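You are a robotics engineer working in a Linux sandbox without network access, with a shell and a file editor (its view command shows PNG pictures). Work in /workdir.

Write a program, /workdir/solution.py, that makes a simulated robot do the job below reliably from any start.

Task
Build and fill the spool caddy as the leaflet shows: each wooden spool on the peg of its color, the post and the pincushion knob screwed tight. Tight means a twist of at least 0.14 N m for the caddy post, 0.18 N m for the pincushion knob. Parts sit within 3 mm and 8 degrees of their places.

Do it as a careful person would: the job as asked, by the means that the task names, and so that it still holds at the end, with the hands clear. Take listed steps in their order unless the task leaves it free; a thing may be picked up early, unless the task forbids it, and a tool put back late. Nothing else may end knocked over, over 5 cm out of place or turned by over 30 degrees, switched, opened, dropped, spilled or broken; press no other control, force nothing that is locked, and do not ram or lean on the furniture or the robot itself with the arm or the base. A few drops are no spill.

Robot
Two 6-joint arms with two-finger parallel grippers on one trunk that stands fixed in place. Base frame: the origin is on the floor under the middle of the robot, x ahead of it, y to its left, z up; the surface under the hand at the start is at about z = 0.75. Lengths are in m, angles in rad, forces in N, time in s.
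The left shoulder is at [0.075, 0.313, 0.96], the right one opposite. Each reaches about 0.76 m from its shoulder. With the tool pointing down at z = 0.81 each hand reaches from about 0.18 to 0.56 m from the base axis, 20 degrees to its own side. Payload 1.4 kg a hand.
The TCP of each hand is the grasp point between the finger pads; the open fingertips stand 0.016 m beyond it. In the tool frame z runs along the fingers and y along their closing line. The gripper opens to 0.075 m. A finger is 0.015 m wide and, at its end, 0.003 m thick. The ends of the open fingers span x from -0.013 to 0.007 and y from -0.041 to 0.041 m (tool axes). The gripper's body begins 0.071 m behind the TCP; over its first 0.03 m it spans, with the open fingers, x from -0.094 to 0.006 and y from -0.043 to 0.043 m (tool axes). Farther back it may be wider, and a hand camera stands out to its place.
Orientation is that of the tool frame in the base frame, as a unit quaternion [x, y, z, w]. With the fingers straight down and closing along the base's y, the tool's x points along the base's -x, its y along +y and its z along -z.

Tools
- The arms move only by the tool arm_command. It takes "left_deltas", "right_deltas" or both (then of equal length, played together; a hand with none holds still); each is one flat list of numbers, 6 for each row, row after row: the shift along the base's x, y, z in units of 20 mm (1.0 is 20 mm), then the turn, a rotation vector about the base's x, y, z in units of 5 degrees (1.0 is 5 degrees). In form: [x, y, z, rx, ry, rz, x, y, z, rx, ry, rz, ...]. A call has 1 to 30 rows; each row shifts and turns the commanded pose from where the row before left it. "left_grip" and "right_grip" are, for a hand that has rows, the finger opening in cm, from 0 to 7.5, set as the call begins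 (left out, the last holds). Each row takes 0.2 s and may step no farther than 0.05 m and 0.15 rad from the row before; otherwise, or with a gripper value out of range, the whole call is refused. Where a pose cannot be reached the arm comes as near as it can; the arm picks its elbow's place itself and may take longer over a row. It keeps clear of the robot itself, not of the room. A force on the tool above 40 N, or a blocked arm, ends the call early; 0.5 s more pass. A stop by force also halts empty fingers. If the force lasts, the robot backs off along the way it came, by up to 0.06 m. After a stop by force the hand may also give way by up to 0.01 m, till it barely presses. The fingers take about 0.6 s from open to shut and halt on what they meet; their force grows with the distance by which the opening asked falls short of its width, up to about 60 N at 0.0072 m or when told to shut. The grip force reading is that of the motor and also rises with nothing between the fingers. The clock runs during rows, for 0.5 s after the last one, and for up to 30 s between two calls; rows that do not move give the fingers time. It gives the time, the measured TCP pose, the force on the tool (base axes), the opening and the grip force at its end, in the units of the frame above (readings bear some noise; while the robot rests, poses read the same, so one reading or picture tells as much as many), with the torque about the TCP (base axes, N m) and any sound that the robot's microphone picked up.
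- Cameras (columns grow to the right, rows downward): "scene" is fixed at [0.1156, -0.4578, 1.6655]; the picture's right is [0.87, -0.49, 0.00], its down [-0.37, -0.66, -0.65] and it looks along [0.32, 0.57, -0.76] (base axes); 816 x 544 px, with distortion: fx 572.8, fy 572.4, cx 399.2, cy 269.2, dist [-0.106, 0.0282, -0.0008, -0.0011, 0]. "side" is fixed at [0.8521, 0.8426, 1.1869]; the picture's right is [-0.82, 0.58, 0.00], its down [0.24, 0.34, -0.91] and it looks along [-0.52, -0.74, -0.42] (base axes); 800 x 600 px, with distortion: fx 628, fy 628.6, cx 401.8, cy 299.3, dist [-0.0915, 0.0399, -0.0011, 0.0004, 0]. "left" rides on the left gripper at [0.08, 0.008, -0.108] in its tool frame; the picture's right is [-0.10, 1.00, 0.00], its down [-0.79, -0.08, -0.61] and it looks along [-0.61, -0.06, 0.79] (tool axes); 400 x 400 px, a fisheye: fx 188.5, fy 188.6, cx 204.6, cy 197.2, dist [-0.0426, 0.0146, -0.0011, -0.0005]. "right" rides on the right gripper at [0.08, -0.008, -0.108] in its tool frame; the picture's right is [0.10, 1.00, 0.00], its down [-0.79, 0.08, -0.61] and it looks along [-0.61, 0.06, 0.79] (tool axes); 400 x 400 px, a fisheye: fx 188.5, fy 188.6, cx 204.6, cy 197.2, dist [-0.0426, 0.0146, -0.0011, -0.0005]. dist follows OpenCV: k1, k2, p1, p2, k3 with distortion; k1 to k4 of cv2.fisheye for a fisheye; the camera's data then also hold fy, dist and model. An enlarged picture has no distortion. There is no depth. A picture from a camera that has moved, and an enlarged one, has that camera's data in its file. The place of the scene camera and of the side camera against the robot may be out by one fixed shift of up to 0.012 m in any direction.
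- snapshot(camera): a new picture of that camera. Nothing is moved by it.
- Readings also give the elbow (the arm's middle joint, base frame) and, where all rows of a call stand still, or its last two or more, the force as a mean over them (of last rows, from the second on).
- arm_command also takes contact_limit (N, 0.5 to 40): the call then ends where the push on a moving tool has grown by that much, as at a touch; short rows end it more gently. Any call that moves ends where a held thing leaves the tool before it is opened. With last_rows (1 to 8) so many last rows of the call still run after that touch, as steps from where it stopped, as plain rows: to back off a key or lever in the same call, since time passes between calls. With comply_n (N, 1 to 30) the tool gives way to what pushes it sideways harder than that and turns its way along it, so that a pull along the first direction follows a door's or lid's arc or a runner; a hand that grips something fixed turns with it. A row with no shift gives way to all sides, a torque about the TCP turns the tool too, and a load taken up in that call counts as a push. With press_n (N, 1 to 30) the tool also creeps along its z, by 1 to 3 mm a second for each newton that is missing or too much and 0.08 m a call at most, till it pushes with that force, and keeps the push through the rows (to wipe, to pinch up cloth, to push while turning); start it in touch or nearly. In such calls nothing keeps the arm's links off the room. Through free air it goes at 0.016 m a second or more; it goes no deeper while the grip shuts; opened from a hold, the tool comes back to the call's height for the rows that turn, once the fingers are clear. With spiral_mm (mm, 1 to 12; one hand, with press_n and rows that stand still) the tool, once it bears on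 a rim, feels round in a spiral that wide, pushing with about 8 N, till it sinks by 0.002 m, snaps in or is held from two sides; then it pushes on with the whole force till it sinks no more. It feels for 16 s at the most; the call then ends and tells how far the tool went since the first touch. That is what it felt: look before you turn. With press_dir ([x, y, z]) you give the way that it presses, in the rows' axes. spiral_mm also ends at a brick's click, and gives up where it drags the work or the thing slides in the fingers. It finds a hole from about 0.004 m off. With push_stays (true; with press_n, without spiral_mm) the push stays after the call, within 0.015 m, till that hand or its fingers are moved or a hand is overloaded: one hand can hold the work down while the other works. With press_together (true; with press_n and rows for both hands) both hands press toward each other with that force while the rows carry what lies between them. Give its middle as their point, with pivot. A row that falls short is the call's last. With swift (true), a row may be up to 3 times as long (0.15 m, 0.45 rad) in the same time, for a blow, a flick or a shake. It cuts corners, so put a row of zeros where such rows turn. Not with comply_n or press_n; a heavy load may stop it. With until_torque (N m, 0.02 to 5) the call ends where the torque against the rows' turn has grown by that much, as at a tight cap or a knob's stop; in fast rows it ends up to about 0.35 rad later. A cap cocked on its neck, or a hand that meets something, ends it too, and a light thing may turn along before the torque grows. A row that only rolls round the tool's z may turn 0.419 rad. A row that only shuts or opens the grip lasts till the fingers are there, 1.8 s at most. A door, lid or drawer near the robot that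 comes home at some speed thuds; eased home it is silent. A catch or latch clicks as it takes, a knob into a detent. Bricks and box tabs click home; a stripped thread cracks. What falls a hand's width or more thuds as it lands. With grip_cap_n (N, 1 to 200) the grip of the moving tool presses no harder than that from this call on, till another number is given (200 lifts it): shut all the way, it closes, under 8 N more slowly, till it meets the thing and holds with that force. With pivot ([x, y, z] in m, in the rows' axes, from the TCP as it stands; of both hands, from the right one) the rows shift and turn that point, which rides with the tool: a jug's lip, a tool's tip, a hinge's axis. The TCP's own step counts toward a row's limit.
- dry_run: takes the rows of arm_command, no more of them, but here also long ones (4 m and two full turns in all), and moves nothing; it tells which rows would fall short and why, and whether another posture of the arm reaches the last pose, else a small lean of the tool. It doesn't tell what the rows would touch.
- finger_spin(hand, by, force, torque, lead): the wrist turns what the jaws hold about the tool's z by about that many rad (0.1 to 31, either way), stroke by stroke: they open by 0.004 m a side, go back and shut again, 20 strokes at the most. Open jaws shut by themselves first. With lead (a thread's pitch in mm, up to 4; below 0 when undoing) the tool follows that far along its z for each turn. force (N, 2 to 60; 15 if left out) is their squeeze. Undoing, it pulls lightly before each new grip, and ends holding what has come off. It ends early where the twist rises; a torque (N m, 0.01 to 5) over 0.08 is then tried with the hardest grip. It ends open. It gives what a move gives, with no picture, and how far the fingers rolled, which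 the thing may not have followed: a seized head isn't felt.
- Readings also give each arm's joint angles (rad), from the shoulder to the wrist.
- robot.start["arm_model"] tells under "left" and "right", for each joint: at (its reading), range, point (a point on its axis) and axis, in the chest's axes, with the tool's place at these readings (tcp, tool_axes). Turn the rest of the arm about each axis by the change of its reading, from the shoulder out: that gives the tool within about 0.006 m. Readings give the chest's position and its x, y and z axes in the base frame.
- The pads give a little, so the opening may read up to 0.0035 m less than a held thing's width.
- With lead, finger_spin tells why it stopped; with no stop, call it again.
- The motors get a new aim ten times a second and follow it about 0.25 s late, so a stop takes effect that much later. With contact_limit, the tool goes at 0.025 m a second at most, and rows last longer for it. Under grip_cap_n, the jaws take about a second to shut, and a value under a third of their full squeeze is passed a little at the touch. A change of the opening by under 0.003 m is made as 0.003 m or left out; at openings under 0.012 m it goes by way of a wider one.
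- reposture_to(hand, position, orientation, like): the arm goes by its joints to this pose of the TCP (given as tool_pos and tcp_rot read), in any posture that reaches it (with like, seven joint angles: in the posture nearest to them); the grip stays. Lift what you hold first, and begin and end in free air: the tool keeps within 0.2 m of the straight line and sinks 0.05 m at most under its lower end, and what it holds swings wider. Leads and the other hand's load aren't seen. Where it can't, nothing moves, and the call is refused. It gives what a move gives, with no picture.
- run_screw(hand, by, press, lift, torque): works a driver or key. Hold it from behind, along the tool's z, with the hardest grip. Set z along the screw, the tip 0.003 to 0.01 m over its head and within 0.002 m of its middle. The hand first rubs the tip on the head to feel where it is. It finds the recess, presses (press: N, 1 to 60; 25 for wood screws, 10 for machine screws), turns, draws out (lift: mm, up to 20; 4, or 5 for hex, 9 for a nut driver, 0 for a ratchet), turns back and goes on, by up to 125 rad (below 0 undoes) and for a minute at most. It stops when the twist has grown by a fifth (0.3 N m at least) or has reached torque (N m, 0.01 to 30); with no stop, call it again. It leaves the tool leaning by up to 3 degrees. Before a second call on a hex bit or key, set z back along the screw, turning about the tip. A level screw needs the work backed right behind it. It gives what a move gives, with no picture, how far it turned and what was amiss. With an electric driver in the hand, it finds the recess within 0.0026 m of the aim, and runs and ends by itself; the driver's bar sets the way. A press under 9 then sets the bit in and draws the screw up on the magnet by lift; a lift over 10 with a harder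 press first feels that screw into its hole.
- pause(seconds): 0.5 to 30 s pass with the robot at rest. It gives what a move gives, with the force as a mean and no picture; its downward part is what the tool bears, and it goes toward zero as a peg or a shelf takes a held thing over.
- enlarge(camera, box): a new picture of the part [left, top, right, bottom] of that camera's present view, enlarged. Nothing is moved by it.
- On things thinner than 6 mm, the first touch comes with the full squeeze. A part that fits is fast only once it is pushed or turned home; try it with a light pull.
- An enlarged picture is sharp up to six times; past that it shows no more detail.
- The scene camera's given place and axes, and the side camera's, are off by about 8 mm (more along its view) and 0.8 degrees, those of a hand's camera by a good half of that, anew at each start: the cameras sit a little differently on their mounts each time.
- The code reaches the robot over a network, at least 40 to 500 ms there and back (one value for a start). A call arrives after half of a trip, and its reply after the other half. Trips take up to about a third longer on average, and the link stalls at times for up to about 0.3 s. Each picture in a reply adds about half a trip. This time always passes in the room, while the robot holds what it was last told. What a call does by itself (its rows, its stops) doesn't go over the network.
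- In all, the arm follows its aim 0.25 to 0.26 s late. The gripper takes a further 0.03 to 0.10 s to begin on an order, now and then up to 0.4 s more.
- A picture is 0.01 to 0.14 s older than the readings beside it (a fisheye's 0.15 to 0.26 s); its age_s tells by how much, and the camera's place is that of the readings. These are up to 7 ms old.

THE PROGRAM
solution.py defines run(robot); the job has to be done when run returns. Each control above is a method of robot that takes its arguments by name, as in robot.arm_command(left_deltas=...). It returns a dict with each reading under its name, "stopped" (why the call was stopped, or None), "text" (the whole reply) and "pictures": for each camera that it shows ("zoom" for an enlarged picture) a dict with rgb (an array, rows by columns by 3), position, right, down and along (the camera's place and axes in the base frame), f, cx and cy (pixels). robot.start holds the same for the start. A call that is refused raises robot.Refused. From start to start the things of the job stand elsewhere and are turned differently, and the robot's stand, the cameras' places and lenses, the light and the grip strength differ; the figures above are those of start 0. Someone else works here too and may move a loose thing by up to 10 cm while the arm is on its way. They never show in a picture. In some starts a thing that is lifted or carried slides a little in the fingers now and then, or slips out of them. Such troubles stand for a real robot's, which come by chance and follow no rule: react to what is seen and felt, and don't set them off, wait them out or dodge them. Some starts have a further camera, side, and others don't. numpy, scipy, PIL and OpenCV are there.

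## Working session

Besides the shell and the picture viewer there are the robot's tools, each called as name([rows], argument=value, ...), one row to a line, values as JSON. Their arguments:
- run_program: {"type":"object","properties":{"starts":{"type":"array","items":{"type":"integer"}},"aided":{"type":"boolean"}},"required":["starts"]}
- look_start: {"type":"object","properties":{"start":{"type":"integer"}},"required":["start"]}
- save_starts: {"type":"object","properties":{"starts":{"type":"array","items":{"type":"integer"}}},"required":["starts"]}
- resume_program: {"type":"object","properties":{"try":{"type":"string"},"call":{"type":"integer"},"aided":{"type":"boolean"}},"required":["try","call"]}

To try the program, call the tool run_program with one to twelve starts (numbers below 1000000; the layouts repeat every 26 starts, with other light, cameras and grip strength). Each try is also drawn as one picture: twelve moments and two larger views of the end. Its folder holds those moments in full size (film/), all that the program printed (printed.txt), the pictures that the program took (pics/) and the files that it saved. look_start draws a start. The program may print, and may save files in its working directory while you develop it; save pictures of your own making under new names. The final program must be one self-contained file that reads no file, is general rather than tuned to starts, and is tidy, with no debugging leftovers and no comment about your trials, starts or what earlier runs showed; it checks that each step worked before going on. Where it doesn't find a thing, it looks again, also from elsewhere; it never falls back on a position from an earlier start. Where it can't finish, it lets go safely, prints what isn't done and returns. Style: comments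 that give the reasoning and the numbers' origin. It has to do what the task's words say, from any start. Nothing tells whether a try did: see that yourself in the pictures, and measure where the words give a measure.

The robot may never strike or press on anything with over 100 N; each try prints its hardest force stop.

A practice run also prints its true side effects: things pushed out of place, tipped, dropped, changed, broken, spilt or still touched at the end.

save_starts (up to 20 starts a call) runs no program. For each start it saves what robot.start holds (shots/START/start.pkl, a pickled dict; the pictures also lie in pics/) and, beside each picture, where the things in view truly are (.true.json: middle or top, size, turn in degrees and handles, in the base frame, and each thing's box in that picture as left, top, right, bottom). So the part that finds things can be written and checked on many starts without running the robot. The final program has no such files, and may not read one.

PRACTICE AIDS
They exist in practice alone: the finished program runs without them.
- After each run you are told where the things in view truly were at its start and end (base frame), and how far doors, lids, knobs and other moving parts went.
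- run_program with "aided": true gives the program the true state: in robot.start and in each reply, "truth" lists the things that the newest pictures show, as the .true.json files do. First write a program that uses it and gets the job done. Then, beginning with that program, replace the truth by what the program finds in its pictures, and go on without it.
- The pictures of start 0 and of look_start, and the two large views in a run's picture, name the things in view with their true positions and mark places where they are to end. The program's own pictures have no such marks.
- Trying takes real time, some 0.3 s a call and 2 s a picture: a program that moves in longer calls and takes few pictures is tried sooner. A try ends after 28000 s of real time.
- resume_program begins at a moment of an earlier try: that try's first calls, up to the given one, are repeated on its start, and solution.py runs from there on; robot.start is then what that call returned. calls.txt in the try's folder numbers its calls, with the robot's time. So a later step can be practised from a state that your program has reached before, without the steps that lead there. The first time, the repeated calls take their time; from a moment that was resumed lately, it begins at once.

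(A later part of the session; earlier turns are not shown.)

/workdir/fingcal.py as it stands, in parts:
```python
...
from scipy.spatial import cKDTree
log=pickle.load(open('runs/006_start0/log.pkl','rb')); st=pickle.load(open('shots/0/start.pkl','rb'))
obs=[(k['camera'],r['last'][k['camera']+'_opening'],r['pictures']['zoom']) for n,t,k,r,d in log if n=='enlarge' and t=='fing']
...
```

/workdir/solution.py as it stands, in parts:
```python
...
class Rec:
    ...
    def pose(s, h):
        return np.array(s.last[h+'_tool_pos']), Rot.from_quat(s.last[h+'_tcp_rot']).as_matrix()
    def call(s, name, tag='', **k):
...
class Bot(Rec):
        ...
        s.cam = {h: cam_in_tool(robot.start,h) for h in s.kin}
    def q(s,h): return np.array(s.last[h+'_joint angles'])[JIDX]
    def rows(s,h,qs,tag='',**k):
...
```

```bash
mkdir -p /workdir/src && cd /workdir && cat > src/10_geometry.py <<'E'
import cv2
import numpy as np
from scipy.optimize import least_squares
from scipy.spatial.transform import Rotation

MM = 0.001
DEG = np.pi / 180
UP = np.array([0.0, 0.0, 1.0])


class Trouble(Exception):
    """A step did not work out; the caller looks again and retries, or gives up."""


# ---------------------------------------------------------------------------------------------
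# Poses: 4 x 4 matrices in the robot's base frame. Most helpers also take stacks of them.
# ---------------------------------------------------------------------------------------------

def pose(rotation=np.eye(3), position=(0.0, 0.0, 0.0)):
    rotation, position = np.asarray(rotation), np.asarray(position)
    T = np.zeros(np.broadcast_shapes(rotation.shape[:-2], position.shape[:-1]) + (4, 4))
    T[..., :3, :3], T[..., :3, 3], T[..., 3, 3] = rotation, position, 1.0
    return T


def shift(x=0.0, y=0.0, z=0.0):
    return pose(position=np.stack(np.broadcast_arrays(x, y, z), -1))


def turn(axis, angle):
    """Rotation about the x, y or z axis (0, 1, 2)."""
    T = pose(position=np.zeros(np.shape(angle) + (3,)))
    i, j = (axis + 1) % 3, (axis + 2) % 3
    T[..., i, i] = T[..., j, j] = np.cos(angle)
    T[..., j, i], T[..., i, j] = np.sin(angle), -np.sin(angle)
    return T


def inverse(T):
    back = np.swapaxes(T[..., :3, :3], -1, -2)
    return pose(back, -(back @ T[..., :3, 3:])[..., 0])


def carry(T, points):
    """Points (n x 3) given in the frame T, in the frame that T is given in."""
    return points @ np.swapaxes(T[..., :3, :3], -1, -2) + T[..., None, :3, 3]


def nudged(T, step):
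    """T shifted by step[:3] and turned about its own origin by the rotation vector step[3:]."""
    return pose(Rotation.from_rotvec(step[..., 3:]).as_matrix() @ T[..., :3, :3], T[..., :3, 3] + step[..., :3])


def between(A, B):
    """The step that nudges A to B."""
    spin = Rotation.from_matrix(B[..., :3, :3] @ np.swapaxes(A[..., :3, :3], -1, -2)).as_rotvec()
    return np.concatenate([B[..., :3, 3] - A[..., :3, 3], spin], -1)


def length(v):
    return np.linalg.norm(v, axis=-1)


def unit(v):
    return v / (length(v)[..., None] + 1e-12)


def wrap(angle, period=2 * np.pi):
    return (angle + period / 2) % period - period / 2


def yaw_of(T):
    return np.arctan2(T[..., 1, 0], T[..., 0, 0])


def tilt_of(T):
    return np.arccos(np.clip(T[..., 2, 2], -1, 1))


def tool_facing(heading, pitch):
    """Fingers closing level, and leaning by pitch from straight down toward heading.

    The hand camera is then on the side away from heading.
    """
    return turn(2, heading) @ turn(1, np.pi - np.asarray(pitch))

E
cat > src/20_shapes.py <<'E'

# ---------------------------------------------------------------------------------------------
# The kit. Every piece is made of turned bodies. Their profiles (radius and height in mm, from
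# the foot up) were measured in enlarged pictures and are good to about 0.1 mm.
# ---------------------------------------------------------------------------------------------

class Shape:
    """Turned bodies with parallel axes: (x, y, [(radius, height, finish of the face up to there)])."""

    def __init__(self, *bodies):
        faces, rings, self.finish = [], [], []
        for x, y, profile in bodies:
            first = len(faces)
            for a, b in zip(profile, profile[1:]):
                faces.append((x, y, a[0], a[1], b[0], b[1]))
                self.finish.append(b[2])
            last = len(faces) - 1
            rings += [(x, y, p[0], p[1], max(first + i - 1, first), min(first + i, last))
                      for i, p in enumerate(profile) if p[0] > 0]
        self.faces = np.array(faces) * MM
        self.rings, self.ring_faces = np.array(rings)[:, :4] * MM, np.array(rings)[:, 4:].astype(int)
        run = self.faces[:, 4:] - self.faces[:, 2:4]
        self.widths, self.normals = length(run), unit(run)[:, ::-1] * [1, -1]
        a, b = self.ring_faces.T
        finish = np.array(self.finish)
        # A ring that is no outline shows well where the finish changes, faintly at a crease.
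        creased = (self.normals[a] * self.normals[b]).sum(1) < 0.5
        self.ring_shows = np.where((finish[a] != finish[b]) | (a == b), 1.0, 0.3 * creased)
        self.height = self.rings[:, 3].max()
        self.radius = (length(self.rings[:, :2]) + self.rings[:, 2]).max()

    def cast(self, eye, rays):
        """For each ray eye + t * ray: t and the face of its first hit (inf and -1 for a miss)."""
        x, y, r0, z0, r1, z1 = self.faces.T
        ex, ey = eye[0] - x, eye[1] - y
        dx, dy, dz = rays.T[..., None]
        flat = z1 == z0
        slope = (r1 - r0) / np.where(flat, 1, z1 - z0)
        r = r0 + slope * (eye[2] - z0)
        a, b = dx * dx + dy * dy - (slope * dz) ** 2, ex * dx + ey * dy - r * slope * dz
        with np.errstate(all='ignore'):
            t = (z0 - eye[2]) / dz
            off = np.hypot(ex + t * dx, ey + t * dy)
            hit = np.where(flat & (t > 0) & ((off - r0) * (off - r1) <= 0), t, np.inf)
            root = np.sqrt(b * b - a * (ex * ex + ey * ey - r * r))
            for t in ((-b - root) / a, (-b + root) / a):
                z = eye[2] + t * dz
                hit = np.where(~flat & (t > 0) & (t < hit) & ((z - z0) * (z - z1) <= 0), t, hit)
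        t = hit.min(1)
        return t, np.where(np.isfinite(t), hit.argmin(1), -1)

    def edges(self, eye, spacing):
        """Points, tangents and weights of the edges that show from eye."""
        def spread(counts):
            owner = np.repeat(np.arange(len(counts)), counts)
            return owner, (np.arange(len(owner)) - (np.cumsum(counts) - counts)[owner] + 0.5) / counts[owner]

        ring, part = spread(np.clip(2 * np.pi * self.rings[:, 2] / spacing, 10, 160).astype(int))
        x, y, r, z = self.rings[ring].T
        c, s = np.cos(2 * np.pi * part), np.sin(2 * np.pi * part)
        points, tangents = np.c_[x + r * c, y + r * s, z], np.c_[-s, c, 0 * c]
        sight = eye - points
        sight = np.c_[sight[:, 0] * c + sight[:, 1] * s, sight[:, 2]]
        front = (self.normals[self.ring_faces[ring]] * sight[:, None]).sum(2) > 0
        weights = np.where(front[:, 0] != front[:, 1], 1.0, front[:, 0] * self.ring_shows[ring])

        # The two straight outlines of each cone or cylinder face.
        counts = np.maximum(1, np.round(self.widths / spacing)).astype(int) * (self.normals[:, 0] > 0.05)
        face, part = spread(counts)
        x, y, r0, z0, r1, z1 = self.faces[face].T
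        graze = (r0 - self.normals[face, 1] / self.normals[face, 0] * (eye[2] - z0)) / np.hypot(eye[0] - x, eye[1] - y)
        for side in (-1, 1):
            angle = np.arctan2(eye[1] - y, eye[0] - x) + side * np.arccos(np.clip(graze, -1, 1))
            c, s, r = np.cos(angle), np.sin(angle), r0 + part * (r1 - r0)
            points = np.r_[points, np.c_[x + r * c, y + r * s, z0 + part * (z1 - z0)]]
            tangents = np.r_[tangents, unit(np.c_[(r1 - r0) * c, (r1 - r0) * s, z1 - z0])]
            weights = np.r_[weights, np.minimum(1, self.widths[face] / spacing) * (np.abs(graze) < 1)]
        points, tangents, weights = points[weights > 0], tangents[weights > 0], weights[weights > 0]
        open_ = (1 - self.cast(eye, points - eye)[0]) * length(points - eye) < 0.6 * MM
        return points[open_], tangents[open_], weights[open_]


# The leaflet's view from above: red in front, then these against the clock.
PEG_COLOURS = ('red', 'orange', 'yellow', 'green', 'blue', 'purple', 'white')
PEGS = {colour: 66.0 * np.array([np.sin(2 * np.pi * i / 7), -np.cos(2 * np.pi * i / 7)])
        for i, colour in enumerate(PEG_COLOURS)}
PINS = [39.0 * np.array([np.cos(angle), np.sin(angle)]) for angle in np.array([45, 135, 225, -45]) * DEG]

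BASE = Shape(
    (0, 0, [(0, -1), (83, -1, 'walnut'), (87.4, 3.4, 'walnut'), (87.75, 13.4, 'walnut'), (83.95, 20, 'walnut'),
            (0, 20, 'walnut')]),
    (0, 0, [(2.5, 20), (2.5, 32.8, 'steel'), (1.9, 33.8, 'steel'), (0, 33.8, 'steel')]),
    *[(*PEGS[colour], [(16.47, 20.1), (2.93, 20.1, colour), (2.93, 48.4, 'beech'), (2.45, 49.4, 'beech'),
                       (0, 49.4, 'beech')]) for colour in PEG_COLOURS])
POST = Shape((0, 0, [(0, 14), (3.27, 14, 'hole'), (3.27, 0, 'hole'), (14.9, 0, 'walnut'), (14.9, 15, 'walnut'),
                     (9.2, 20, 'walnut'), (12, 26.8, 'walnut'), (12, 57.6, 'walnut'), (9.2, 65.7, 'walnut'),
                     (13.9, 73.4, 'walnut'), (13.9, 79.7, 'walnut'), (3, 79.7, 'walnut'), (3, 108.5, 'steel'),
                     (2.4, 109.5, 'steel'), (0, 109.5, 'steel')]))
TIER = Shape(
    (0, 0, [(3.2, 0), (50, 0, 'walnut'), (53, 6.5, 'walnut'), (52.3, 7.2, 'walnut'), (13.3, 7.2, 'walnut'),
            (13.3, 18.2, 'walnut'), (3.2, 18.2, 'walnut'), (3.2, 0, 'hole')]),
    *[(*pin, [(2.65, 7.2), (2.65, 19.8, 'beech'), (1.85, 21, 'beech'), (0, 21, 'beech')]) for pin in PINS])
KNOB = Shape((0, 0, [(0, 0), (15.8, 0, 'walnut'), (15.8, 13, 'walnut'), (22.9, 17.8, 'walnut'), (22.9, 27.9, 'walnut'),
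                     (21.5, 27.9, 'cushion'), (19.55, 36, 'cushion'), (14, 41, 'cushion'), (7.4, 44, 'cushion'),
                     (0.01, 45, 'cushion')]))
THIMBLE = Shape((0, 0, [(0, 0), (9.47, 0, 'brass'), (9.47, 1.9, 'brass'), (8.8, 3.4, 'brass'), (7.1, 17.5, 'brass'),
                        (4.9, 20.8, 'brass'), (0, 20.8, 'brass')]))
BOBBIN = Shape((0, 0, [(3.1, 0), (10.2, 0, 'steel'), (10.2, 1, 'steel'), (9.5, 1, 'steel'), (9.5, 10.5, 'pink'),
                       (10.2, 10.5, 'steel'), (10.2, 11.5, 'steel'), (3.1, 11.5, 'steel'), (3.1, 0, 'hole')]))


def spool_shape(colour):
    return Shape((0, 0, [(3.5, 0), (4.8, 0, 'beech'), (12.43, 0, colour), (14.5, 0, 'beech'), (14.9, 0.4, 'beech'),
                         (14.9, 2.4, 'beech'), (12, 5.2, 'beech'), (14.04, 5.2, colour), (14.04, 35, colour),
                         (12, 35, colour), (14.9, 37.8, 'beech'), (14.9, 39.8, 'beech'), (14.5, 40.2, 'beech'),
                         (12.43, 40.2, 'beech'), (4.8, 40.2, colour), (3.5, 40.2, 'beech'), (3.5, 0, 'hole')]))


class Fingers:
    """The outline of both fingers as the hand's own camera sees it, in the tool frame."""

    # Corners in mm, y counted from the pad: up the straight edge, over the tip, down the flared edge.
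    CORNERS = np.array([(7.68, 19.41, -40), (6.99, 7.82, -11.48), (6.91, 3.02, 15.02), (7, 2.04, 16),
                        (5.57, 0.25, 16.94), (-7.94, -0.07, 13.04), (-33.66, 0.79, -20)]) * MM

    def __init__(self, opening):
        self.outlines = [(self.CORNERS + [0, opening / 2, 0]) * [1, side, 1] for side in (-1, 1)]

    def edges(self, eye, spacing):
        points, tangents = [], []
        for outline in self.outlines:
            for a, b in zip(outline, outline[1:]):
                count = int(np.clip(length(b - a) / spacing, 3, 14))
                points.append(a + np.linspace(0.15, 0.85, count)[:, None] * (b - a))
                tangents.append(np.tile(unit(b - a), (count, 1)))
        points = np.vstack(points)
        return points, np.vstack(tangents), np.ones(len(points))

E
cat > src/30_vision.py <<'E'

# ---------------------------------------------------------------------------------------------
# Measuring in pictures: a shape's edges are projected and pulled onto the edges in the picture.
# ---------------------------------------------------------------------------------------------

class View:
    """An enlarged (undistorted) picture and the pose T of the camera that took it."""

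    def __init__(self, picture, T):
        self.rgb, self.f, self.T = picture['rgb'], picture['f'], T
        self.centre = np.array([picture['cx'], picture['cy']])
        self.size = np.array(self.rgb.shape[1::-1])
        self.smooth = cv2.GaussianBlur(self.rgb.astype(np.float32), (0, 0), 0.7)
        self.covered = np.zeros(self.rgb.shape[:2], np.float32)     # 1 where the robot is in the way

    @property
    def eye(self):
        return self.T[:3, 3]

    def project(self, points):
        local = (points - self.eye) @ self.T[:3, :3]
        return self.f * local[..., :2] / np.maximum(local[..., 2:], 0.01) + self.centre

    def rays(self, pixels):
        return np.concatenate([(pixels - self.centre) / self.f, np.ones_like(pixels[..., :1])], -1) @ self.T[:3, :3].T

    def on_level(self, pixels, z):
        rays = self.rays(pixels)
        return self.eye + rays * (z - self.eye[2]) / np.minimum(rays[..., 2:], -1e-3)

    def shows(self, pixels):
        inside = ((pixels > 3) & (pixels < self.size - 4)).all(-1)
        return inside & (sample(self.covered, pixels) < 0.5)

    def cover(self, points, margin=2):
        """Marks the convex hull of these points as out of sight."""
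        hull = cv2.convexHull(np.clip(self.project(points), -5000, 5000).astype(np.int32))
        cv2.fillConvexPoly(self.covered, hull, 1.0)
        cv2.polylines(self.covered, [hull], True, 1.0, 2 * margin + 1)


def sample(image, pixels):
    """Bilinear samples of a picture at any array of (column, row)."""
    flat = pixels.reshape(-1, 2).astype(np.float32)
    rows = np.zeros((len(flat) // 1024 + 1, 1024, 2), np.float32)     # remap takes no long rows
    rows.reshape(-1, 2)[:len(flat)] = flat
    values = cv2.remap(image, rows, None, cv2.INTER_LINEAR, borderMode=cv2.BORDER_REPLICATE)
    return values.reshape((-1,) + image.shape[2:])[:len(flat)].reshape(pixels.shape[:-1] + image.shape[2:])


def in_front(eye, points, others):
    """Which points are hidden from eye by one of the (shape, pose) in others."""
    hidden = np.zeros(len(points), bool)
    reach = length(points - eye)
    rays = (points - eye) / reach[:, None]
    for shape, T in others:
        middle = T[:3, 3] + T[:3, 2] * shape.height / 2 - eye
        near = ~hidden & (length(np.cross(rays, middle)) < np.hypot(shape.radius, shape.height / 2))
        if near.any():
            hidden[near] = shape.cast((eye - T[:3, 3]) @ T[:3, :3], rays[near] @ T[:3, :3])[0] < reach[near] - 0.6 * MM
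    return hidden


def visible_edges(view, shape, T, others=(), spacing=6):
    """Edge points about spacing pixels apart: places, pixels, normals in the picture, weights."""
    eye = (view.eye - T[:3, 3]) @ T[:3, :3]
    points, tangents, weights = shape.edges(eye, spacing * length(eye) / view.f)
    points, tangents = carry(T, points), tangents @ T[:3, :3].T
    pixels = view.project(points)
    along = unit(view.project(points + 1e-4 * tangents) - pixels)
    seen = view.shows(pixels)
    seen[seen] = ~in_front(view.eye, points[seen], others)
    return points[seen], pixels[seen], (along[:, ::-1] * [-1, 1])[seen], weights[seen]


def edge_offsets(view, pixels, normals, reach):
    """How far along each normal the nearest clear edge lies (pixels), and how clear it is (0 to 1)."""
    steps = np.arange(-reach - 1, reach + 1.01, 0.5)
    across = pixels[:, None] + steps[:, None] * normals[:, None]
    along = (normals[:, ::-1] * [-1, 1])[:, None]
    profile = sum(sample(view.smooth, across + k * along) for k in (-1.5, 0, 1.5)) / 3
    slope = length(profile[:, 2:] - profile[:, :-2])
    before, peak, after, steps = slope[:, :-2], slope[:, 1:-1], slope[:, 2:], steps[2:-2]
    appeal = ((peak >= after) & (peak > before)) * np.minimum(peak, 25) * np.exp(-0.5 * (steps / (0.6 * reach)) ** 2)
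    best = np.arange(len(pixels)), appeal.argmax(1)
    before, peak, after = before[best], peak[best], after[best]
    fine = 0.25 * np.clip((before - after) / np.minimum(before - 2 * peak + after, -1e-6), -1, 1)
    # Grain makes slopes of up to 3 grey levels a pixel; from 15 on an edge is beyond doubt.
    return steps[best[1]] + fine, np.clip((peak - 3) / 12, 0, 1) * (appeal[best] > 0)


def doubt(position, angle):
    """The information matrix of a pose known to about so many m and rad (one figure or three each)."""
    return np.diag(np.r_[np.broadcast_to(position, 3), np.broadcast_to(angle, 3)] ** -2.0)


class Fit:
    """The pose T of one rigid thing that best explains its edges in one or more views.

    sights is a list of (view, shape); prior is what is known about the guess beforehand.
    support is the share of the edges in sight that were found, seen is their number.
    """

    def __init__(self, sights, guess, prior, others=(), reaches=(10, 6, 4, 2.5, 2)):
        self.T, self.information, self.support, self.seen = guess, prior, 0.0, 0.0
        for reach in reaches:
            rows = [self.measure(view, shape, others, reach) for view, shape in sights]
            change, offsets, weights, clear = (np.concatenate(column) for column in zip(*rows))
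            self.seen = weights.sum()
            if self.seen < 3:
                return
            back, step = between(self.T, guess), np.zeros(6)
            for k in range(6):
                # Wrong edges lose their say as the tolerance shrinks. Neighbouring points err
                # together, so each counts as if it were good to one pixel only.
                tolerance = max(0.35, 0.5 * reach * 0.6 ** k)
                say = weights * clear / (1 + ((offsets - change @ step) / tolerance) ** 2)
                self.information = change.T @ (change * say[:, None]) + prior
                step = np.linalg.solve(self.information, change.T @ (say * offsets) + prior @ back)
            self.T = nudged(self.T, step)
        self.support = (weights * clear * (np.abs(offsets - change @ step) < 0.8)).sum() / self.seen

    def measure(self, view, shape, others, reach):
        points, pixels, normals, weights = visible_edges(view, shape, self.T, others)
        offsets, clear = edge_offsets(view, pixels, normals, reach)
        local = (points - view.eye) @ view.T[:3, :3]
        by_shift = np.c_[normals, -(normals * local[:, :2]).sum(1) / local[:, 2]] * view.f / local[:, 2:] @ view.T[:3, :3].T
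        return np.c_[by_shift, np.cross(points - self.T[:3, 3], by_shift)], offsets, weights, clear


def slide(view, shape, T, radius, others=()):
    """T moved across the line of sight by up to radius (m), to where most of its edges are met."""
    distance = (T[:3, 3] - view.eye) @ view.T[:3, 2]
    reach = radius * view.f / distance
    stride = max(1.5, reach / 14)
    _, pixels, normals, weights = visible_edges(view, shape, T, others, spacing=max(6, 2 * stride))
    if not len(pixels):
        return T
    blurred = cv2.GaussianBlur(view.smooth, (0, 0), 0.8 * stride)
    steps = np.arange(-reach, reach + 1e-6, stride)
    moves = np.stack(np.meshgrid(steps, steps), -1).reshape(-1, 1, 2)
    moves = moves[length(moves[:, 0]) <= reach + stride]
    rise = length(sample(blurred, pixels + moves + stride * normals) - sample(blurred, pixels + moves - stride * normals))
    best = moves[(np.minimum(rise, 25) @ weights).argmax(), 0]
    return pose(T[:3, :3], T[:3, 3] + view.T[:3, :2] @ best * distance / view.f)

E
cat > src/40_arm.py <<'E'

# ---------------------------------------------------------------------------------------------
# The arms. Lengths are those of robot.start["arm_model"]. Joints are counted alike for both
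# arms: yaw, three pitches, wrist yaw and roll, all zero with the upper arm upright and the
# forearm and fingers pointing ahead.
# ---------------------------------------------------------------------------------------------

SHOULDER_OUT, UPPER_ARM, FOREARM, WRIST_LINK = 0.02, 0.264, (0.245, 0.06), 0.0741
WRIST_TO_TOOL = shift(x=0.1662, z=-0.044) @ turn(1, np.pi / 2)
# The arm's ranges less a margin. The elbow stays 20 degrees short of straight: near full
# stretch the robot's own solver hunts, and the hand wanders by centimetres.
JOINT_LOW = np.array([-1.9, -1.45, -0.98, -1.47, -1.35, -1.98])
JOINT_HIGH = np.array([1.9, 1.98, 1.35, 1.47, 1.35, 1.98])


def links(q, mount):
    """Frames of the six joints, then the tool's pose."""
    q = np.moveaxis(q, -1, 0)
    steps = (turn(2, q[0]), shift(x=SHOULDER_OUT) @ turn(1, q[1]), shift(z=UPPER_ARM) @ turn(1, q[2]),
             shift(x=FOREARM[0], z=FOREARM[1]) @ turn(1, q[3]), shift(x=WRIST_LINK) @ turn(2, q[4]),
             turn(0, q[5]), WRIST_TO_TOOL)
    frames = [pose(position=mount)]
    for step in steps:
        frames.append(frames[-1] @ step)
    return frames[1:]


def joints_for(T, mount):
    """Joints that put the tool at T with the elbow up; a straight elbow where T is out of reach."""
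    wrist = T @ inverse(WRIST_TO_TOOL)
    x, y, z = np.moveaxis(wrist[..., :3, 3] - mount, -1, 0)
    yaw = np.arctan2(y, x)
    wrist = turn(2, -yaw) @ wrist
    side, pitch = np.arcsin(np.clip(wrist[..., 1, 0], -1, 1)), np.arctan2(-wrist[..., 2, 0], wrist[..., 0, 0])
    wrist = turn(2, -side) @ turn(1, -pitch) @ wrist
    x, z = np.hypot(x, y) - SHOULDER_OUT - WRIST_LINK * np.cos(pitch), z + WRIST_LINK * np.sin(pitch)
    span, forearm = np.hypot(x, z), np.hypot(*FOREARM)
    shoulder = np.arctan2(x, z) - np.arccos(np.clip((span ** 2 + UPPER_ARM ** 2 - forearm ** 2) / (2 * span * UPPER_ARM), -1, 1))
    both = np.arctan2(FOREARM[1], FOREARM[0]) - np.arctan2(z - UPPER_ARM * np.cos(shoulder), x - UPPER_ARM * np.sin(shoulder))
    return np.stack([yaw, shoulder, both - shoulder, wrap(pitch - both), side,
                     np.arctan2(wrist[..., 2, 1], wrist[..., 1, 1])], -1)


def gravity_load(q):
    """Torque of the arm's weight on each joint (N m), from rough masses; only its trend matters."""
    frames = links(q, np.zeros(3))
    places = [frame[..., :3, 3] for frame in frames]
    lumps = [(1.47, (places[1] + places[2]) / 2), (0.98, (places[2] + places[3]) / 2), (0.47, (places[3] + places[4]) / 2),
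             (0.4, places[4]), (0.7, carry(frames[6], np.array([[-0.045, 0, -0.09]]))[..., 0, :])]
    load = np.zeros(np.shape(q))
    for joint, axis in ((1, 1), (2, 1), (3, 1), (4, 2), (5, 0)):
        moment = sum(mass * np.cross(place - places[joint], -9.81 * UP) for mass, place in lumps[joint - 1:])
        load[..., joint] = (moment * frames[joint][..., :3, axis]).sum(-1)
    return load


def camera_pose(picture):
    axes = np.array([picture['right'], picture['down'], picture['along']], float).T
    return pose(Rotation.from_matrix(axes).as_matrix(), picture['position'])


class Arm:
    """One arm: what its motors read, how its links truly stand, and what it was last told.

    A joint truly stands at reading + offset + sag * load - play * way, where way is the sign of
    its last motion. Friction leaves the reading short of the command by lag.
    """

    def __init__(self, name, start):
        self.name, self.side = name, 1 if name == 'left' else -1
        self.mount = np.array([0.06, 0.3 * self.side, 0.96])
        self.offset, self.sag = np.zeros(6), np.array([0, 1.0, 1.0, 5.0, 0, 0]) * 1e-3
        self.play = np.array([3.0, 1.5, 0.5, 0.5, 1.5, 0.5]) * 1e-3
        self.lag = np.array([[-5, -12, -17, -12, -10, -12], [5, 18, 12, 12, 10, 12]]) * 1e-3
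        self.way = np.ones(6)
        self.note(start)
        self.told, self.goal = self.read(self.q), self.q
        self.camera_read = inverse(self.told) @ camera_pose(start['pictures'][name])
        self.camera = self.camera_read      # its true place on the hand, once that is measured
        self.grip = self.opening

    def note(self, reply):
        rotation = Rotation.from_quat(reply[self.name + '_tcp_rot']).as_matrix()
        self.q = joints_for(pose(rotation, reply[self.name + '_tool_pos']), self.mount)
        self.opening, self.force = reply[self.name + '_opening'], np.array(reply[self.name + '_force'])

    def read(self, q):
        return links(q, self.mount)[-1]

    def bent(self, q):
        return q + self.offset + self.sag * gravity_load(q)

    def true(self, q):
        return self.read(self.bent(q))

    @property
    def now(self):
        """The reading with the play taken out: what goals are given in."""
        return self.q - self.play * self.way

    @property
    def tool(self):
        return self.true(self.now)

    def solve(self, T):
        q = joints_for(T, self.mount) - self.offset
        return q - self.sag * gravity_load(q)

    def margin(self, q):
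        """How far (rad) the tightest joint is inside its range."""
        return np.minimum(q - JOINT_LOW, JOINT_HIGH - q).min(-1)

    def line(self, T, speed=0.08, start=None):
        """Goals, one a row (0.2 s), that take the tool straight to T."""
        begin = self.true(self.goal) if start is None else start
        step = between(begin, T)
        count = int(max(length(step[:3]) / speed, length(step[3:]) / (5 * speed)) / 0.2) + 1
        return self.solve(nudged(begin, np.arange(1, count + 1)[:, None] / count * step))

    def sweep(self, q, start=None):
        """Goals that take the joints evenly to q, at the pace that a row allows."""
        begin = self.goal if start is None else start
        tools = self.read(np.linspace(begin, q, 21))
        steps = between(tools[:-1], tools[1:])
        count = int(20 * max(length(steps[:, :3]).max() / 0.036, length(steps[:, 3:]).max() / 0.115)) + 1
        return np.linspace(begin, q, count + 1)[1:]

    def rows(self, goals):
        """Rows for arm_command that lead each joint by its lag and play, in the way it is going."""
        path = np.vstack([self.goal, goals])
        commands = []
        for i, q in enumerate(goals):
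            # A joint is turned round only for a motion that is worth it.
            ahead = path[i + 1:i + 6] - path[i]
            back = ((q - path[i]) * self.way < 0) & ((ahead * self.way).min(0) < -0.001)
            self.way = np.where(back, -self.way, self.way)
            commands.append(q + self.way * self.play + np.where(self.way > 0, self.lag[1], self.lag[0]))
        rows = []
        for T in self.read(np.array(commands)):
            step = between(self.told, T)
            count = int(max(length(step[:3]) / 0.049, length(step[3:]) / 0.147)) + 1
            rows += [step / count / ([0.02] * 3 + [5 * DEG] * 3)] * count
            self.told = T
        self.moved = np.abs(path[-1] - path[max(0, len(path) - 12)]) > 0.01
        self.goal = goals[-1]
        return rows

    def learn_lag(self):
        """After a move through free air: the lag of the joints that moved is what is left over."""
        side, joints = (self.way > 0).astype(int), np.arange(6)
        left = joints_for(self.told, self.mount) - self.q
        self.lag[side, joints] += 0.6 * self.moved * np.clip(left - self.lag[side, joints], -0.012, 0.012)

E
cat > build.py <<'E'
import sys, glob
parts=sorted(glob.glob('src/*.py'))
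skip=[a[1:] for a in sys.argv[1:] if a.startswith('-')]
text=''.join(open(p).read() for p in parts if not any(s in p for s in skip))
open('lib.py','w').write(text)
extra=[a for a in sys.argv[1:] if not a.startswith('-')]
open('solution.py','w').write(text+''.join('\n'+open(p).read() for p in extra))
print(len(text.splitlines()),'lines')
E
python3 build.py && python3 - <<'E'
from lib import *
import pickle,time
np.set_printoptions(precision=4,suppress=True)
st=pickle.load(open('shots/0/start.pkl','rb'))
for h in ('left','right'):
    a=Arm(h,st); print(a.q, st[h+'_joint angles'], a.read(a.q)[:3,3], st[h+'_tool_pos'], gravity_load(a.q))
q=np.random.uniform(JOINT_LOW,JOINT_HIGH,(2000,6)); t=time.time(); T=a.read(q); q2=joints_for(T,a.mount); print(time.time()-t,(np.abs(q-q2).max(1)<1e-6).mean())
print(tool_facing(0,0.3))
t=time.time(); print([x.shape for x in BASE.edges(np.array([.1,.2,.3]),0.004)],time.time()-t)
E
```

```text
523 lines
[0.7096 0.077  0.2309 1.2682 0.0123 0.7016] [-0.71, 0.077, 0.0, 1.801, 1.269, 1.581, -0.703] [0.2352 0.4906 0.9664] [0.2352, 0.4906, 0.9664] [ 0.      5.7372  5.0832 -0.0026 -0.002   0.    ]
[-0.4448  0.1046  0.1974  1.2825 -0.0131 -0.4347] [-0.445, 0.105, 0.0, 1.766, 1.283, 1.583, -0.435] [ 0.2823 -0.4289  0.9675] [0.2823, -0.4289, 0.9675] [ 0.      5.962   5.0734 -0.0143  0.004  -0.    ]
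0.003954172134399414 0.831
[[-0.9553  0.      0.2955  0.    ]
 [ 0.      1.      0.      0.    ]
 [-0.2955  0.     -0.9553  0.    ]
 [ 0.      0.      0.      1.    ]]
[(631, 3), (631, 3), (631,)] 0.0016324520111083984
```

```bash
cd /workdir && sed -i 's/np.array(\[\[-0.045, 0, -0.09\]\])/np.array([[-0.03, 0, -0.09]])/' src/40_arm.py && cat > src/35_colour.py <<'E'

def colour_maps(view):
    hsv = cv2.cvtColor(view.rgb, cv2.COLOR_RGB2HSV)
    H, S, V = hsv[..., 0].astype(int), hsv[..., 1], hsv[..., 2]
    ms = {'green': (H >= 45) & (H <= 85) & (S > 60), 'blue': (H >= 100) & (H <= 118) & (S > 70), 'purple': (H >= 124) & (H <= 155) & (S > 50),
          'yellow': (H >= 21) & (H <= 33) & (S > 120) & (V > 130), 'red': ((H <= 3) | (H >= 174)) & (S > 130) & (V > 130), 'orange': (H >= 8) & (H <= 16) & (S > 140) & (V > 170)}
    return {k: m.astype(np.float32) for k, m in ms.items()}


def find_base(view, near, radius, table):
    """The base's pose within radius of near, by its ring of coloured discs and then by its edges."""
    cell, rim = 4 * MM, 17
    count = int(radius / cell)
    steps = np.arange(-count - rim, count + rim + 1) * cell
    grid = np.stack(np.meshgrid(near[0] + steps, near[1] + steps, [table + 0.02], indexing='ij'), -1)[:, :, 0]
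    pixels = view.project(grid)
    maps = {colour: sample(image, pixels) * view.shows(pixels) for colour, image in colour_maps(view).items()}
    # A disc is a round patch with none of its colour around it.
    discs = {colour: cv2.GaussianBlur(m, (0, 0), 2.0) - cv2.GaussianBlur(m, (0, 0), 6.0) for colour, m in maps.items()}
    best = -np.inf, None
    for yaw in np.arange(0, 360, 6) * DEG:
        votes = 0
        for colour, disc in discs.items():
            i, j = rim + np.round(turn(2, yaw)[:2, :2] @ PEGS[colour] * MM / cell).astype(int)
            votes = votes + np.minimum(disc[i:i + 2 * count + 1, j:j + 2 * count + 1], 0.35)
        i, j = np.unravel_index(votes.argmax(), votes.shape)
        if votes[i, j] > best[0]:
            best = votes[i, j], shift(*grid[i + rim, j + rim, :2], table) @ turn(2, yaw)
    if best[0] < 0.6:
        return None
    T = best[1]
    # The camera's tilt may be off by degrees, so the middles of the discs come first.
    seen = []
    for colour, m in maps.items():
        peg = np.r_[PEGS[colour] * MM, 0.02]
        weights = m * (length(grid - carry(T, peg[None])) < 0.026)
        if weights.sum() > 25:      # half a disc
            seen.append((peg, view.project((grid * weights[..., None]).sum((0, 1)) / weights.sum())))
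    if len(seen) >= 3:
        pegs, middles = map(np.array, zip(*seen))
        scale = length(T[:3, 3] - view.eye) / view.f / (1.5 * MM)

        def misfit(step):
            return np.r_[(view.project(carry(nudged(T, step), pegs)) - middles).ravel() * scale, step / np.repeat([0.02, 0.07], 3)]
        T = nudged(T, least_squares(misfit, np.zeros(6), loss='soft_l1', x_scale=0.01).x)
    fit = Fit([(view, BASE)], T, doubt(0.02, 0.1), reaches=(10, 8, 6, 4, 3, 2, 2))
    return fit if fit.support > 0.4 else None

E
cat > src/50_rig.py <<'E'

# ---------------------------------------------------------------------------------------------
# The robot as a whole: moving, looking, and measuring its own errors.
# ---------------------------------------------------------------------------------------------

def raw_pixels(lens, slopes):
    """Where rays with these slopes (x/z, y/z) fall in a camera's own, distorted picture."""
    r = np.maximum(length(slopes), 1e-9)[:, None]
    k = lens.get('dist', np.zeros(2))
    angle = np.arctan(r) if lens.get('model') == 'fisheye' else np.minimum(r, 1.2)
    return slopes / r * angle * (1 + k[0] * angle ** 2 + k[1] * angle ** 4) * lens['f'] + [lens['cx'], lens['cy']]


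def ball(centre, radius):
    return centre + radius * np.r_[np.eye(3), -np.eye(3)]


class Rig:
    def __init__(self, robot):
        self.robot = robot
        self.left, self.right = self.arms = [Arm(name, robot.start) for name in ('left', 'right')]
        self.lenses = robot.start['pictures']
        self.fixed = {name: camera_pose(lens) for name, lens in self.lenses.items() if name in ('scene', 'side')}

    def call(self, tool, **arguments):
        reply = getattr(self.robot, tool)(**arguments)
        for arm in self.arms:
            arm.note(reply)
        return reply

    def move(self, arm, goals=None, grip=None, settle=2, free=True, **options):
        """Runs the arm through these goals; grip is the opening in m, set as it begins."""
        rows = arm.rows(np.array([arm.goal] if goals is None else goals)) + [np.zeros(6)] * settle
        if grip is not None:
            arm.grip = float(np.clip(grip, 0, 0.075))
            options[arm.name + '_grip'] = 100 * arm.grip
        for first in range(0, len(rows), 30):
            reply = self.call('arm_command', **{arm.name + '_deltas': np.ravel(rows[first:first + 30]).tolist()}, **options)
            if reply['stopped']:
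                arm.goal, arm.told = arm.now, arm.read(arm.q)
                raise Trouble(f"the {arm.name} arm was stopped: {reply['stopped']}")
        if free and settle:
            arm.learn_lag()
        return reply

    def enlarge(self, name, T, points):
        """An enlarged picture that just holds these points, from the camera now at T."""
        local = carry(inverse(T), points)
        slopes = np.clip(local[:, :2] / np.maximum(local[:, 2:], 0.02), -1.3, 1.3)
        (x0, y0), (x1, y1) = slopes.min(0), slopes.max(0)
        corners = raw_pixels(self.lenses[name], np.array([(x0, y0), (x0, y1), (x1, y0), (x1, y1)]))
        height, width = self.lenses[name]['rgb'].shape[:2]
        left = np.clip(corners[:2, 0].max(), 0, width - 40)
        top = np.clip(corners[::2, 1].max(), 0, height - 40)
        box = left, top, np.clip(corners[2:, 0].min(), left + 40, width), np.clip(corners[1::2, 1].min(), top + 40, height)
        return self.robot.enlarge(camera=name, box=[int(round(edge)) for edge in box])['pictures']['zoom']

    def look_fixed(self, name, points):
        return View(self.enlarge(name, self.fixed[name], points), self.fixed[name])

    def look(self, arm, points):
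        """A view from the arm's camera, with its own fingers masked."""
        picture = self.enlarge(arm.name, arm.tool @ arm.camera, points)
        # The picture's pose is a finer and later reading of the joints than the last reply.
        arm.q = joints_for(camera_pose(picture) @ inverse(arm.camera_read), arm.mount)
        view = View(picture, arm.tool @ arm.camera)
        for outline in Fingers(arm.opening).outlines:
            root = outline[[0, 0, -1, -1]] * [0, 1, 0] + np.array([(8, 0, -70), (-90, 0, -70), (-90, 0, -65), (7, 0, -65)]) * MM
            view.cover(carry(arm.tool, np.r_[outline, root]), margin=3)
        return view

    def home(self, arm):
        return joints_for(pose(position=arm.mount) @ turn(2, 0.65 * arm.side) @ shift(0.26, 0, 0.02) @ tool_facing(0, 0), arm.mount)

    def calibration_stands(self, arm, base, count=9):
        """Joint settings, as unlike as can be, from which the hand's camera sees the base.

        The hand stays well above the parts and short of the base, behind which the leaflet stands.
        """
        middle = base[:3, 3] + 0.02 * UP
        toward = middle - arm.mount
        heading, pitch, distance, high, wide = np.random.default_rng(0).uniform(
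            [-100 * DEG, -30 * DEG, 0.26, 0.1, -0.3], [100 * DEG, 45 * DEG, 0.48, 0.5, 0.3], (4000, 5)).T
        cameras = tool_facing(np.arctan2(toward[1], toward[0]) + heading, pitch) @ arm.camera
        sight = (cameras[:, :3, :3] @ unit(np.c_[wide, -high, np.ones_like(wide)])[..., None])[..., 0]
        tools = pose(cameras[:, :3, :3], middle - distance[:, None] * sight) @ inverse(arm.camera)
        q = arm.solve(tools)
        hand = carry(tools, np.array([(0, 0, 0.02), (0.1, 0, -0.11), (-0.1, 0, -0.08)])) - middle
        q = q[(arm.margin(q) > 0.05) & (hand[..., 2].min(1) > 0.12) & ((hand @ base[:3, 1]).max(1) < 0.02)
              & (tools[:, 0, 3] > 0.25) & (np.abs(q[:, 4]) < 0.9) & (np.abs(q[:, 5]) < 1.5)]
        chosen = [q[np.abs(q - q.mean(0)).sum(1).argmin()]]
        while len(chosen) < count:
            chosen.append(q[length((q[:, None] - chosen) * [2, 1.5, 1.5, 1, 1, 0.5]).min(1).argmax()])
        ordered = [arm.goal]
        while chosen:
            ordered.append(chosen.pop(int(np.abs(chosen - ordered[-1]).max(1).argmin())))
        return ordered[1:]

    def measure_fingers(self, arm, views):
        """Finds the camera's true place on the hand from views of the fingers at several openings."""
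        start = slide(*views[-1], np.eye(4), 0.014)
        fit = Fit(views, start, doubt(0.005, 0.007), reaches=(14, 10, 8, 6, 4, 3, 2, 2))
        if fit.support < 0.4:
            raise Trouble(f'the {arm.name} fingers are not to be made out')
        arm.camera = inverse(fit.T) @ arm.camera_read
        return fit

    def watch_base(self, arm, base):
        """Sees the base from many stands: (joints, ways, its pose from the camera, weight) for each."""
        sightings, fingers = [], []
        for i, q in enumerate(self.calibration_stands(arm, base)):
            self.move(arm, arm.sweep(q), grip={1: 0.06, 3: 0.02, 5: 0.04}.get(i, 0.075), settle=3)
            if arm.grip < 0.07:
                tips = np.vstack(Fingers(arm.opening + 0.024).outlines) + [[0, 0, 0.004]]
                picture = self.enlarge(arm.name, arm.camera_read, np.r_[tips, ball(0.017 * UP, 0.022)])
                fingers.append((View(picture, arm.camera_read), Fingers(arm.opening)))
            view = self.look(arm, ball(base[:3, 3], 0.125))
            fit = find_base(view, base[:2, 3], 0.07, base[2, 3])
            if fit:
                # Beyond the picture's own doubt the joints scatter by about half a millimetre.
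                spread = np.linalg.inv(fit.information) + np.linalg.inv(doubt(0.5 * MM, 0.002))
                sightings.append((arm.q, arm.way, inverse(view.T) @ fit.T, np.linalg.cholesky(np.linalg.inv(spread)).T))
        self.move(arm, arm.sweep(self.home(arm)), settle=0)
        if len(sightings) < 5:
            raise Trouble(f'the {arm.name} camera does not see the base')
        self.measure_fingers(arm, fingers)
        return sightings

    def calibrate(self, base):
        """Finds the joints' errors, and the base's pose, such that all sightings of it agree."""
        sightings = [[np.array(column) for column in zip(*self.watch_base(arm, base))] for arm in self.arms]
        usual = [(arm.sag, arm.play, arm.camera) for arm in self.arms]
        # Likely sizes: the base's x, y, z and yaw; for each arm offsets, sag, play, the camera's place.
        size = np.r_[0.015, 0.015, 0.003, 0.03,
                     np.tile(np.r_[[0.05] * 6, 1e-6, 1e-3, 1e-3, 4e-3, 8e-3, 8e-3, 1e-3, 1e-3, 5e-4, 5e-4, 1e-3, 5e-4,
                                   [1.0 * MM] * 3, [0.005] * 3], 2)]

        def adopt(x):
            x = x * size
            for arm, own, (sag, play, camera) in zip(self.arms, x[4:].reshape(2, 4, 6), usual):
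                arm.offset, arm.sag, arm.play = own[0], sag + own[1], play + own[2]
                arm.camera = inverse(nudged(np.eye(4), own[3])) @ camera
            return shift(*(base[:3, 3] + x[:3])) @ turn(2, yaw_of(base) + x[3])

        def misfit(x):
            T = adopt(x)
            errors = [(weight @ between(arm.true(q - arm.play * way) @ arm.camera @ seen, T)[..., None]).ravel()
                      for arm, (q, way, seen, weight) in zip(self.arms, sightings)]
            return np.concatenate(errors + [x])

        rough = least_squares(misfit, np.zeros(len(size))).x
        self.calibration = least_squares(misfit, rough, loss='soft_l1', f_scale=2.0)
        return adopt(self.calibration.x)

E
mkdir -p dev && cat > dev/log.py <<'E'
import pickle, time, traceback, io, sys, builtins
np.set_printoptions(precision=2, suppress=True, linewidth=220)
class Logged:
    """Wraps the robot: records every call for offline replay."""
    def __init__(s, robot):
        s.r = robot; s.start = robot.start; s.Refused = robot.Refused; s.f = open('log.pkl', 'wb'); s.n = 0; s.truth = {}
        s.clock = robot.start['clock']; s.put('start', {}, robot.start)
    def put(s, name, k, r):
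        r = dict(r); r['pictures'] = {c: {**p, 'rgb': cv2.imencode('.png', p['rgb'])[1]} for c, p in r.get('pictures', {}).items()}
        pickle.dump((name, k, r), s.f); s.f.flush(); s.clock = r.get('clock', s.clock); s.n += 1
        for t in r.get('truth', []): s.truth[t['name']] = t
    def __getattr__(s, name):
        def f(**k):
            try: r = getattr(s.r, name)(**k)
            except s.Refused as e:
                pickle.dump((name, k, {'refused': str(e)}), s.f); s.f.flush(); raise
            s.put(name, k, r); return r
        return f
_OUT = []
def say(*a):
    line = ' '.join(('%.2f' % x if isinstance(x, float) else str(x)) for x in a)
    if _OUT: _OUT[0].write('[%d %.0f] ' % (_OUT[1].n, _OUT[1].clock) + line + '\n'); _OUT[0].flush()
    else: print(line)
def logged(main):
    def run(robot):
        if hasattr(robot, 'offline'): return main(robot)
        r = Logged(robot); _OUT[:] = [open('say.txt', 'w'), r]; t = time.time()
        try: main(r)
        except Exception: say(traceback.format_exc()); print(traceback.format_exc()[-700:])
        say('real time', time.time() - t)
    return run
def draw(view, items, k=2):
    im = cv2.resize(view.rgb[..., ::-1], None, fx=k, fy=k, interpolation=cv2.INTER_CUBIC)
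    for shape, T in items:
        for u in visible_edges(view, shape, T, [i for i in items if i[1] is not T and hasattr(i[0], 'cast')], 5)[1]:
            cv2.circle(im, tuple(np.round(((u + 0.5) * k - 0.5) * 16).astype(int).tolist()), 14, (255, 255, 0), -1, cv2.LINE_AA, 4)
    return im
E
cat > replay.py <<'E'
import pickle, cv2, numpy as np
def load(path):
    out=[]
    with open(path+'/log.pkl','rb') as f:
        while True:
            try: out.append(pickle.load(f))
            except Exception: break
    return out
def unpack(r):
    r=dict(r); r['pictures']={c:{**p,'rgb':cv2.imdecode(p['rgb'],1)} for c,p in r.get('pictures',{}).items()}; return r
class Ended(BaseException): pass
class Replay:
    offline=True
    class Refused(Exception): pass
    def __init__(s,path,until=None):
        s.log=load(path); s.start=unpack(s.log[0][2]); s.n=1; s.until=until or len(s.log); s.truth={t['name']:t for t in s.start.get('truth',[])}; s.clock=0
    def __getattr__(s,name):
        if name.startswith('__'): raise AttributeError(name)
        def f(**k):
            if s.n>=s.until: raise Ended('end of log at %d'%s.n)
            n,kk,r=s.log[s.n]
            if n!=name: raise Ended('call %d: log has %s, program calls %s'%(s.n,n,name))
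            s.n+=1
            if 'refused' in r: raise s.Refused(r['refused'])
            for t in r.get('truth',[]): s.truth[t['name']]=t
            s.clock=r.get('clock',s.clock)
            return unpack(r)
        return f
E
cat > dev/x1.py <<'E'
def setup(robot):
    rig = Rig(robot)
    for arm in rig.arms: rig.move(arm, arm.sweep(rig.home(arm)), settle=0, grip=0.075)
    view = rig.look_fixed('scene', np.array([(x, y, 0.75) for x in (0.35, 0.7) for y in (-0.2, 0.45)]))
    fit = find_base(view, (0.52, 0.1), 0.35, 0.75)
    say('scene base', fit.T[:3, 3] * 1000, yaw_of(fit.T) / DEG, fit.support)
    rough = shift(*view.on_level(view.project(fit.T[:3, 3]), 0.75)) @ turn(2, yaw_of(fit.T))
    base = rig.calibrate(rough)
    say('base', base[:3, 3] * 1000, yaw_of(base) / DEG, robot.truth.get('caddy base'))
    e = rig.calibration.fun[:-52].reshape(-1, 6); say('n', len(e), 'rms', e.std(0))
    for arm in rig.arms: say(arm.name, 'off', arm.offset * 1000, 'sag', arm.sag * 1000, 'play', arm.play * 1000, 'cam', between(arm.camera_read, arm.camera) * 1000, 'lag', arm.lag.ravel() * 1000)
    say('anchor', rig.calibration.x[4:].reshape(2, 4, 6)[:, 3].ravel())
    for name in rig.fixed:
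        view = rig.look_fixed(name, ball(base[:3, 3], 0.13)); fit = find_base(view, base[:2, 3], 0.06, base[2, 3])
        if fit: rig.fixed[name] = base @ inverse(fit.T) @ rig.fixed[name]; say(name, fit.support)
    return rig, base
E
cat > dev/x2.py <<'E'
@logged
def run(robot):
    rig, base = setup(robot)
    arm = rig.left
    toward = base[:3, 3] - arm.mount; head = np.arctan2(toward[1], toward[0])
    T0 = pose(position=base[:3, 3] + [0, 0, 0.10]) @ tool_facing(head + 0.2, 30 * DEG)
    rig.move(arm, arm.sweep(arm.solve(shift(z=0.06) @ T0)), grip=0.075)
    say('q', arm.solve(T0), arm.margin(arm.solve(T0)))
    def measure(tag, T):
        view = rig.look(arm, ball(base[:3, 3] + 0.02 * UP, 0.07))
        fit = Fit([(view, BASE)], slide(view, BASE, base, 0.006), doubt(0.01, 0.05))
        true = base @ inverse(fit.T) @ arm.tool
        loc = turn(2, -head)[:3, :3]
        say(tag, 'read-goal', loc @ between(T, arm.tool)[:3] * 1000, 'seen-goal', loc @ between(T, true)[:3] * 1000, 'q', (arm.now - arm.goal) * 1000, 'way', arm.way.astype(int), 'sup', fit.support)
    side = np.array([-np.sin(head), np.cos(head), 0]); out = np.array([np.cos(head), np.sin(head), 0])
    rng = np.random.default_rng(1)
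    for lead, speed in ((0.0, 0.04), (0.008, 0.04), (0.008, 0.015)):
        for i in range(7):
            T = pose(position=rng.uniform(-0.002, 0.002, 3) * [1, 1, 0]) @ T0
            q = arm.solve(T)
            back = np.array([1.2, -3.5, -1.5, 4, 2.5, 3]) * 0.008 if lead else 0
            if lead: path = np.r_[arm.sweep(q + back), [q + back], np.linspace(q + back, q, int(0.016 / speed / 0.2) + 2)[1:]]
            else:
                up = shift(z=0.015) @ T
                path = np.r_[arm.line(up), arm.line(T, speed, up)]
            rig.move(arm, path, free=i < 2)
            measure('lead %.3f speed %.3f' % (lead, speed), T)
    # small direct corrections
    for i in range(10):
        T = pose(position=rng.uniform(-0.0015, 0.0015, 3) * [1, 1, 0]) @ T0
        rig.move(arm, arm.line(T), free=False); measure('direct', T)
    # what a stop does to the commanded pose
    rig.move(arm, arm.line(shift(z=0.06) @ T0))
    T = pose(position=base[:3, 3] + 0.07 * UP - 0.035 * out) @ tool_facing(head, 30 * DEG)
    rig.move(arm, arm.line(T), grip=0.02)
    for limit in (6.0, 12.0):
        before = arm.told
        try: rig.move(arm, arm.line(shift(z=-0.07) @ T, 0.025), contact_limit=limit)
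        except Trouble as e: say(e)
        say('after stop z', arm.tool[2, 3] * 1000, 'read', arm.read(arm.q)[:3, 3] * 1000, 'F', arm.force)
        r = robot.dry_run(left_deltas=[0.0] * 6); say(r['text'][:300])
        r = rig.call('arm_command', left_deltas=[0.0] * 18); say('still', arm.read(arm.q)[:3, 3] * 1000, 'F', arm.force)
        rig.move(arm, arm.line(T), free=False); say('back up: err', between(T, arm.tool) * 1000)
        r = rig.call('reposture_to', hand='left', position=arm.told[:3, 3].tolist(), orientation=Rotation.from_matrix(arm.told[:3, :3]).as_quat().tolist())
        say('reposture err', between(T, arm.tool) * 1000, r['text'][:150])
    rig.move(arm, arm.sweep(rig.home(arm)))
E
python3 build.py dev/log.py dev/x1.py dev/x2.py && python3 -c "
import solution as S, pickle, numpy as np
st=pickle.load(open('shots/12/start.pkl','rb'))
class R: start=st
rig=S.Rig(R); b=S.shift(0.52,0.29,0.75)@S.turn(2,-55*S.DEG)
for arm in rig.arms:
    q=np.array(rig.calibration_stands(arm,b)); print(np.c_[q,arm.read(q)[:,:3,3]])
"
```

```text
725 lines
[[-0.04  0.12  0.15  0.94  0.07 -0.2   0.41  0.29  0.97]
 [ 0.03 -0.69  0.98  0.49 -0.1   0.1   0.3   0.29  0.95]
 [ 0.78 -0.41  0.71  1.   -0.61  1.13  0.25  0.4   0.96]
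 [ 0.52  0.21 -0.15  1.41 -0.53  1.4   0.38  0.43  1.02]
 [-0.26  0.75 -0.47  1.39  0.29  1.2   0.48  0.28  0.92]
 [-0.62 -0.52  0.89  0.9   0.65 -1.11  0.25  0.25  0.93]
 [-0.82 -0.    0.19  1.31  0.75 -1.49  0.31  0.15  1.01]
 [-0.75  0.62 -0.53  1.41  0.5  -1.45  0.41  0.03  0.97]
 [ 0.36  0.48 -0.19  1.36 -0.36 -1.3   0.44  0.34  0.97]]
[[ 1.09  0.99 -0.9   0.84 -0.25  0.33  0.36  0.22  0.93]
 [ 0.91  0.62 -0.54  0.82 -0.04  0.05  0.39  0.12  1.  ]
 [ 0.73  0.91 -0.88  1.08  0.09 -0.2   0.46  0.07  0.94]
 [ 0.62  0.8  -0.66  1.01  0.65 -0.96  0.45  0.07  0.95]
 [ 0.55  0.52 -0.1   0.72  0.59 -0.91  0.43 -0.    0.92]
 [ 0.79  0.52 -0.08  0.38 -0.05  0.06  0.44  0.07  0.93]
 [ 1.02  0.25  0.32  0.23 -0.19  0.2   0.32  0.08  0.93]
 [ 1.28  0.48 -0.15  0.72 -0.57  0.79  0.26  0.14  0.95]
 [ 1.26  0.76 -0.7   1.19 -0.7   1.11  0.29  0.16  0.97]]
```

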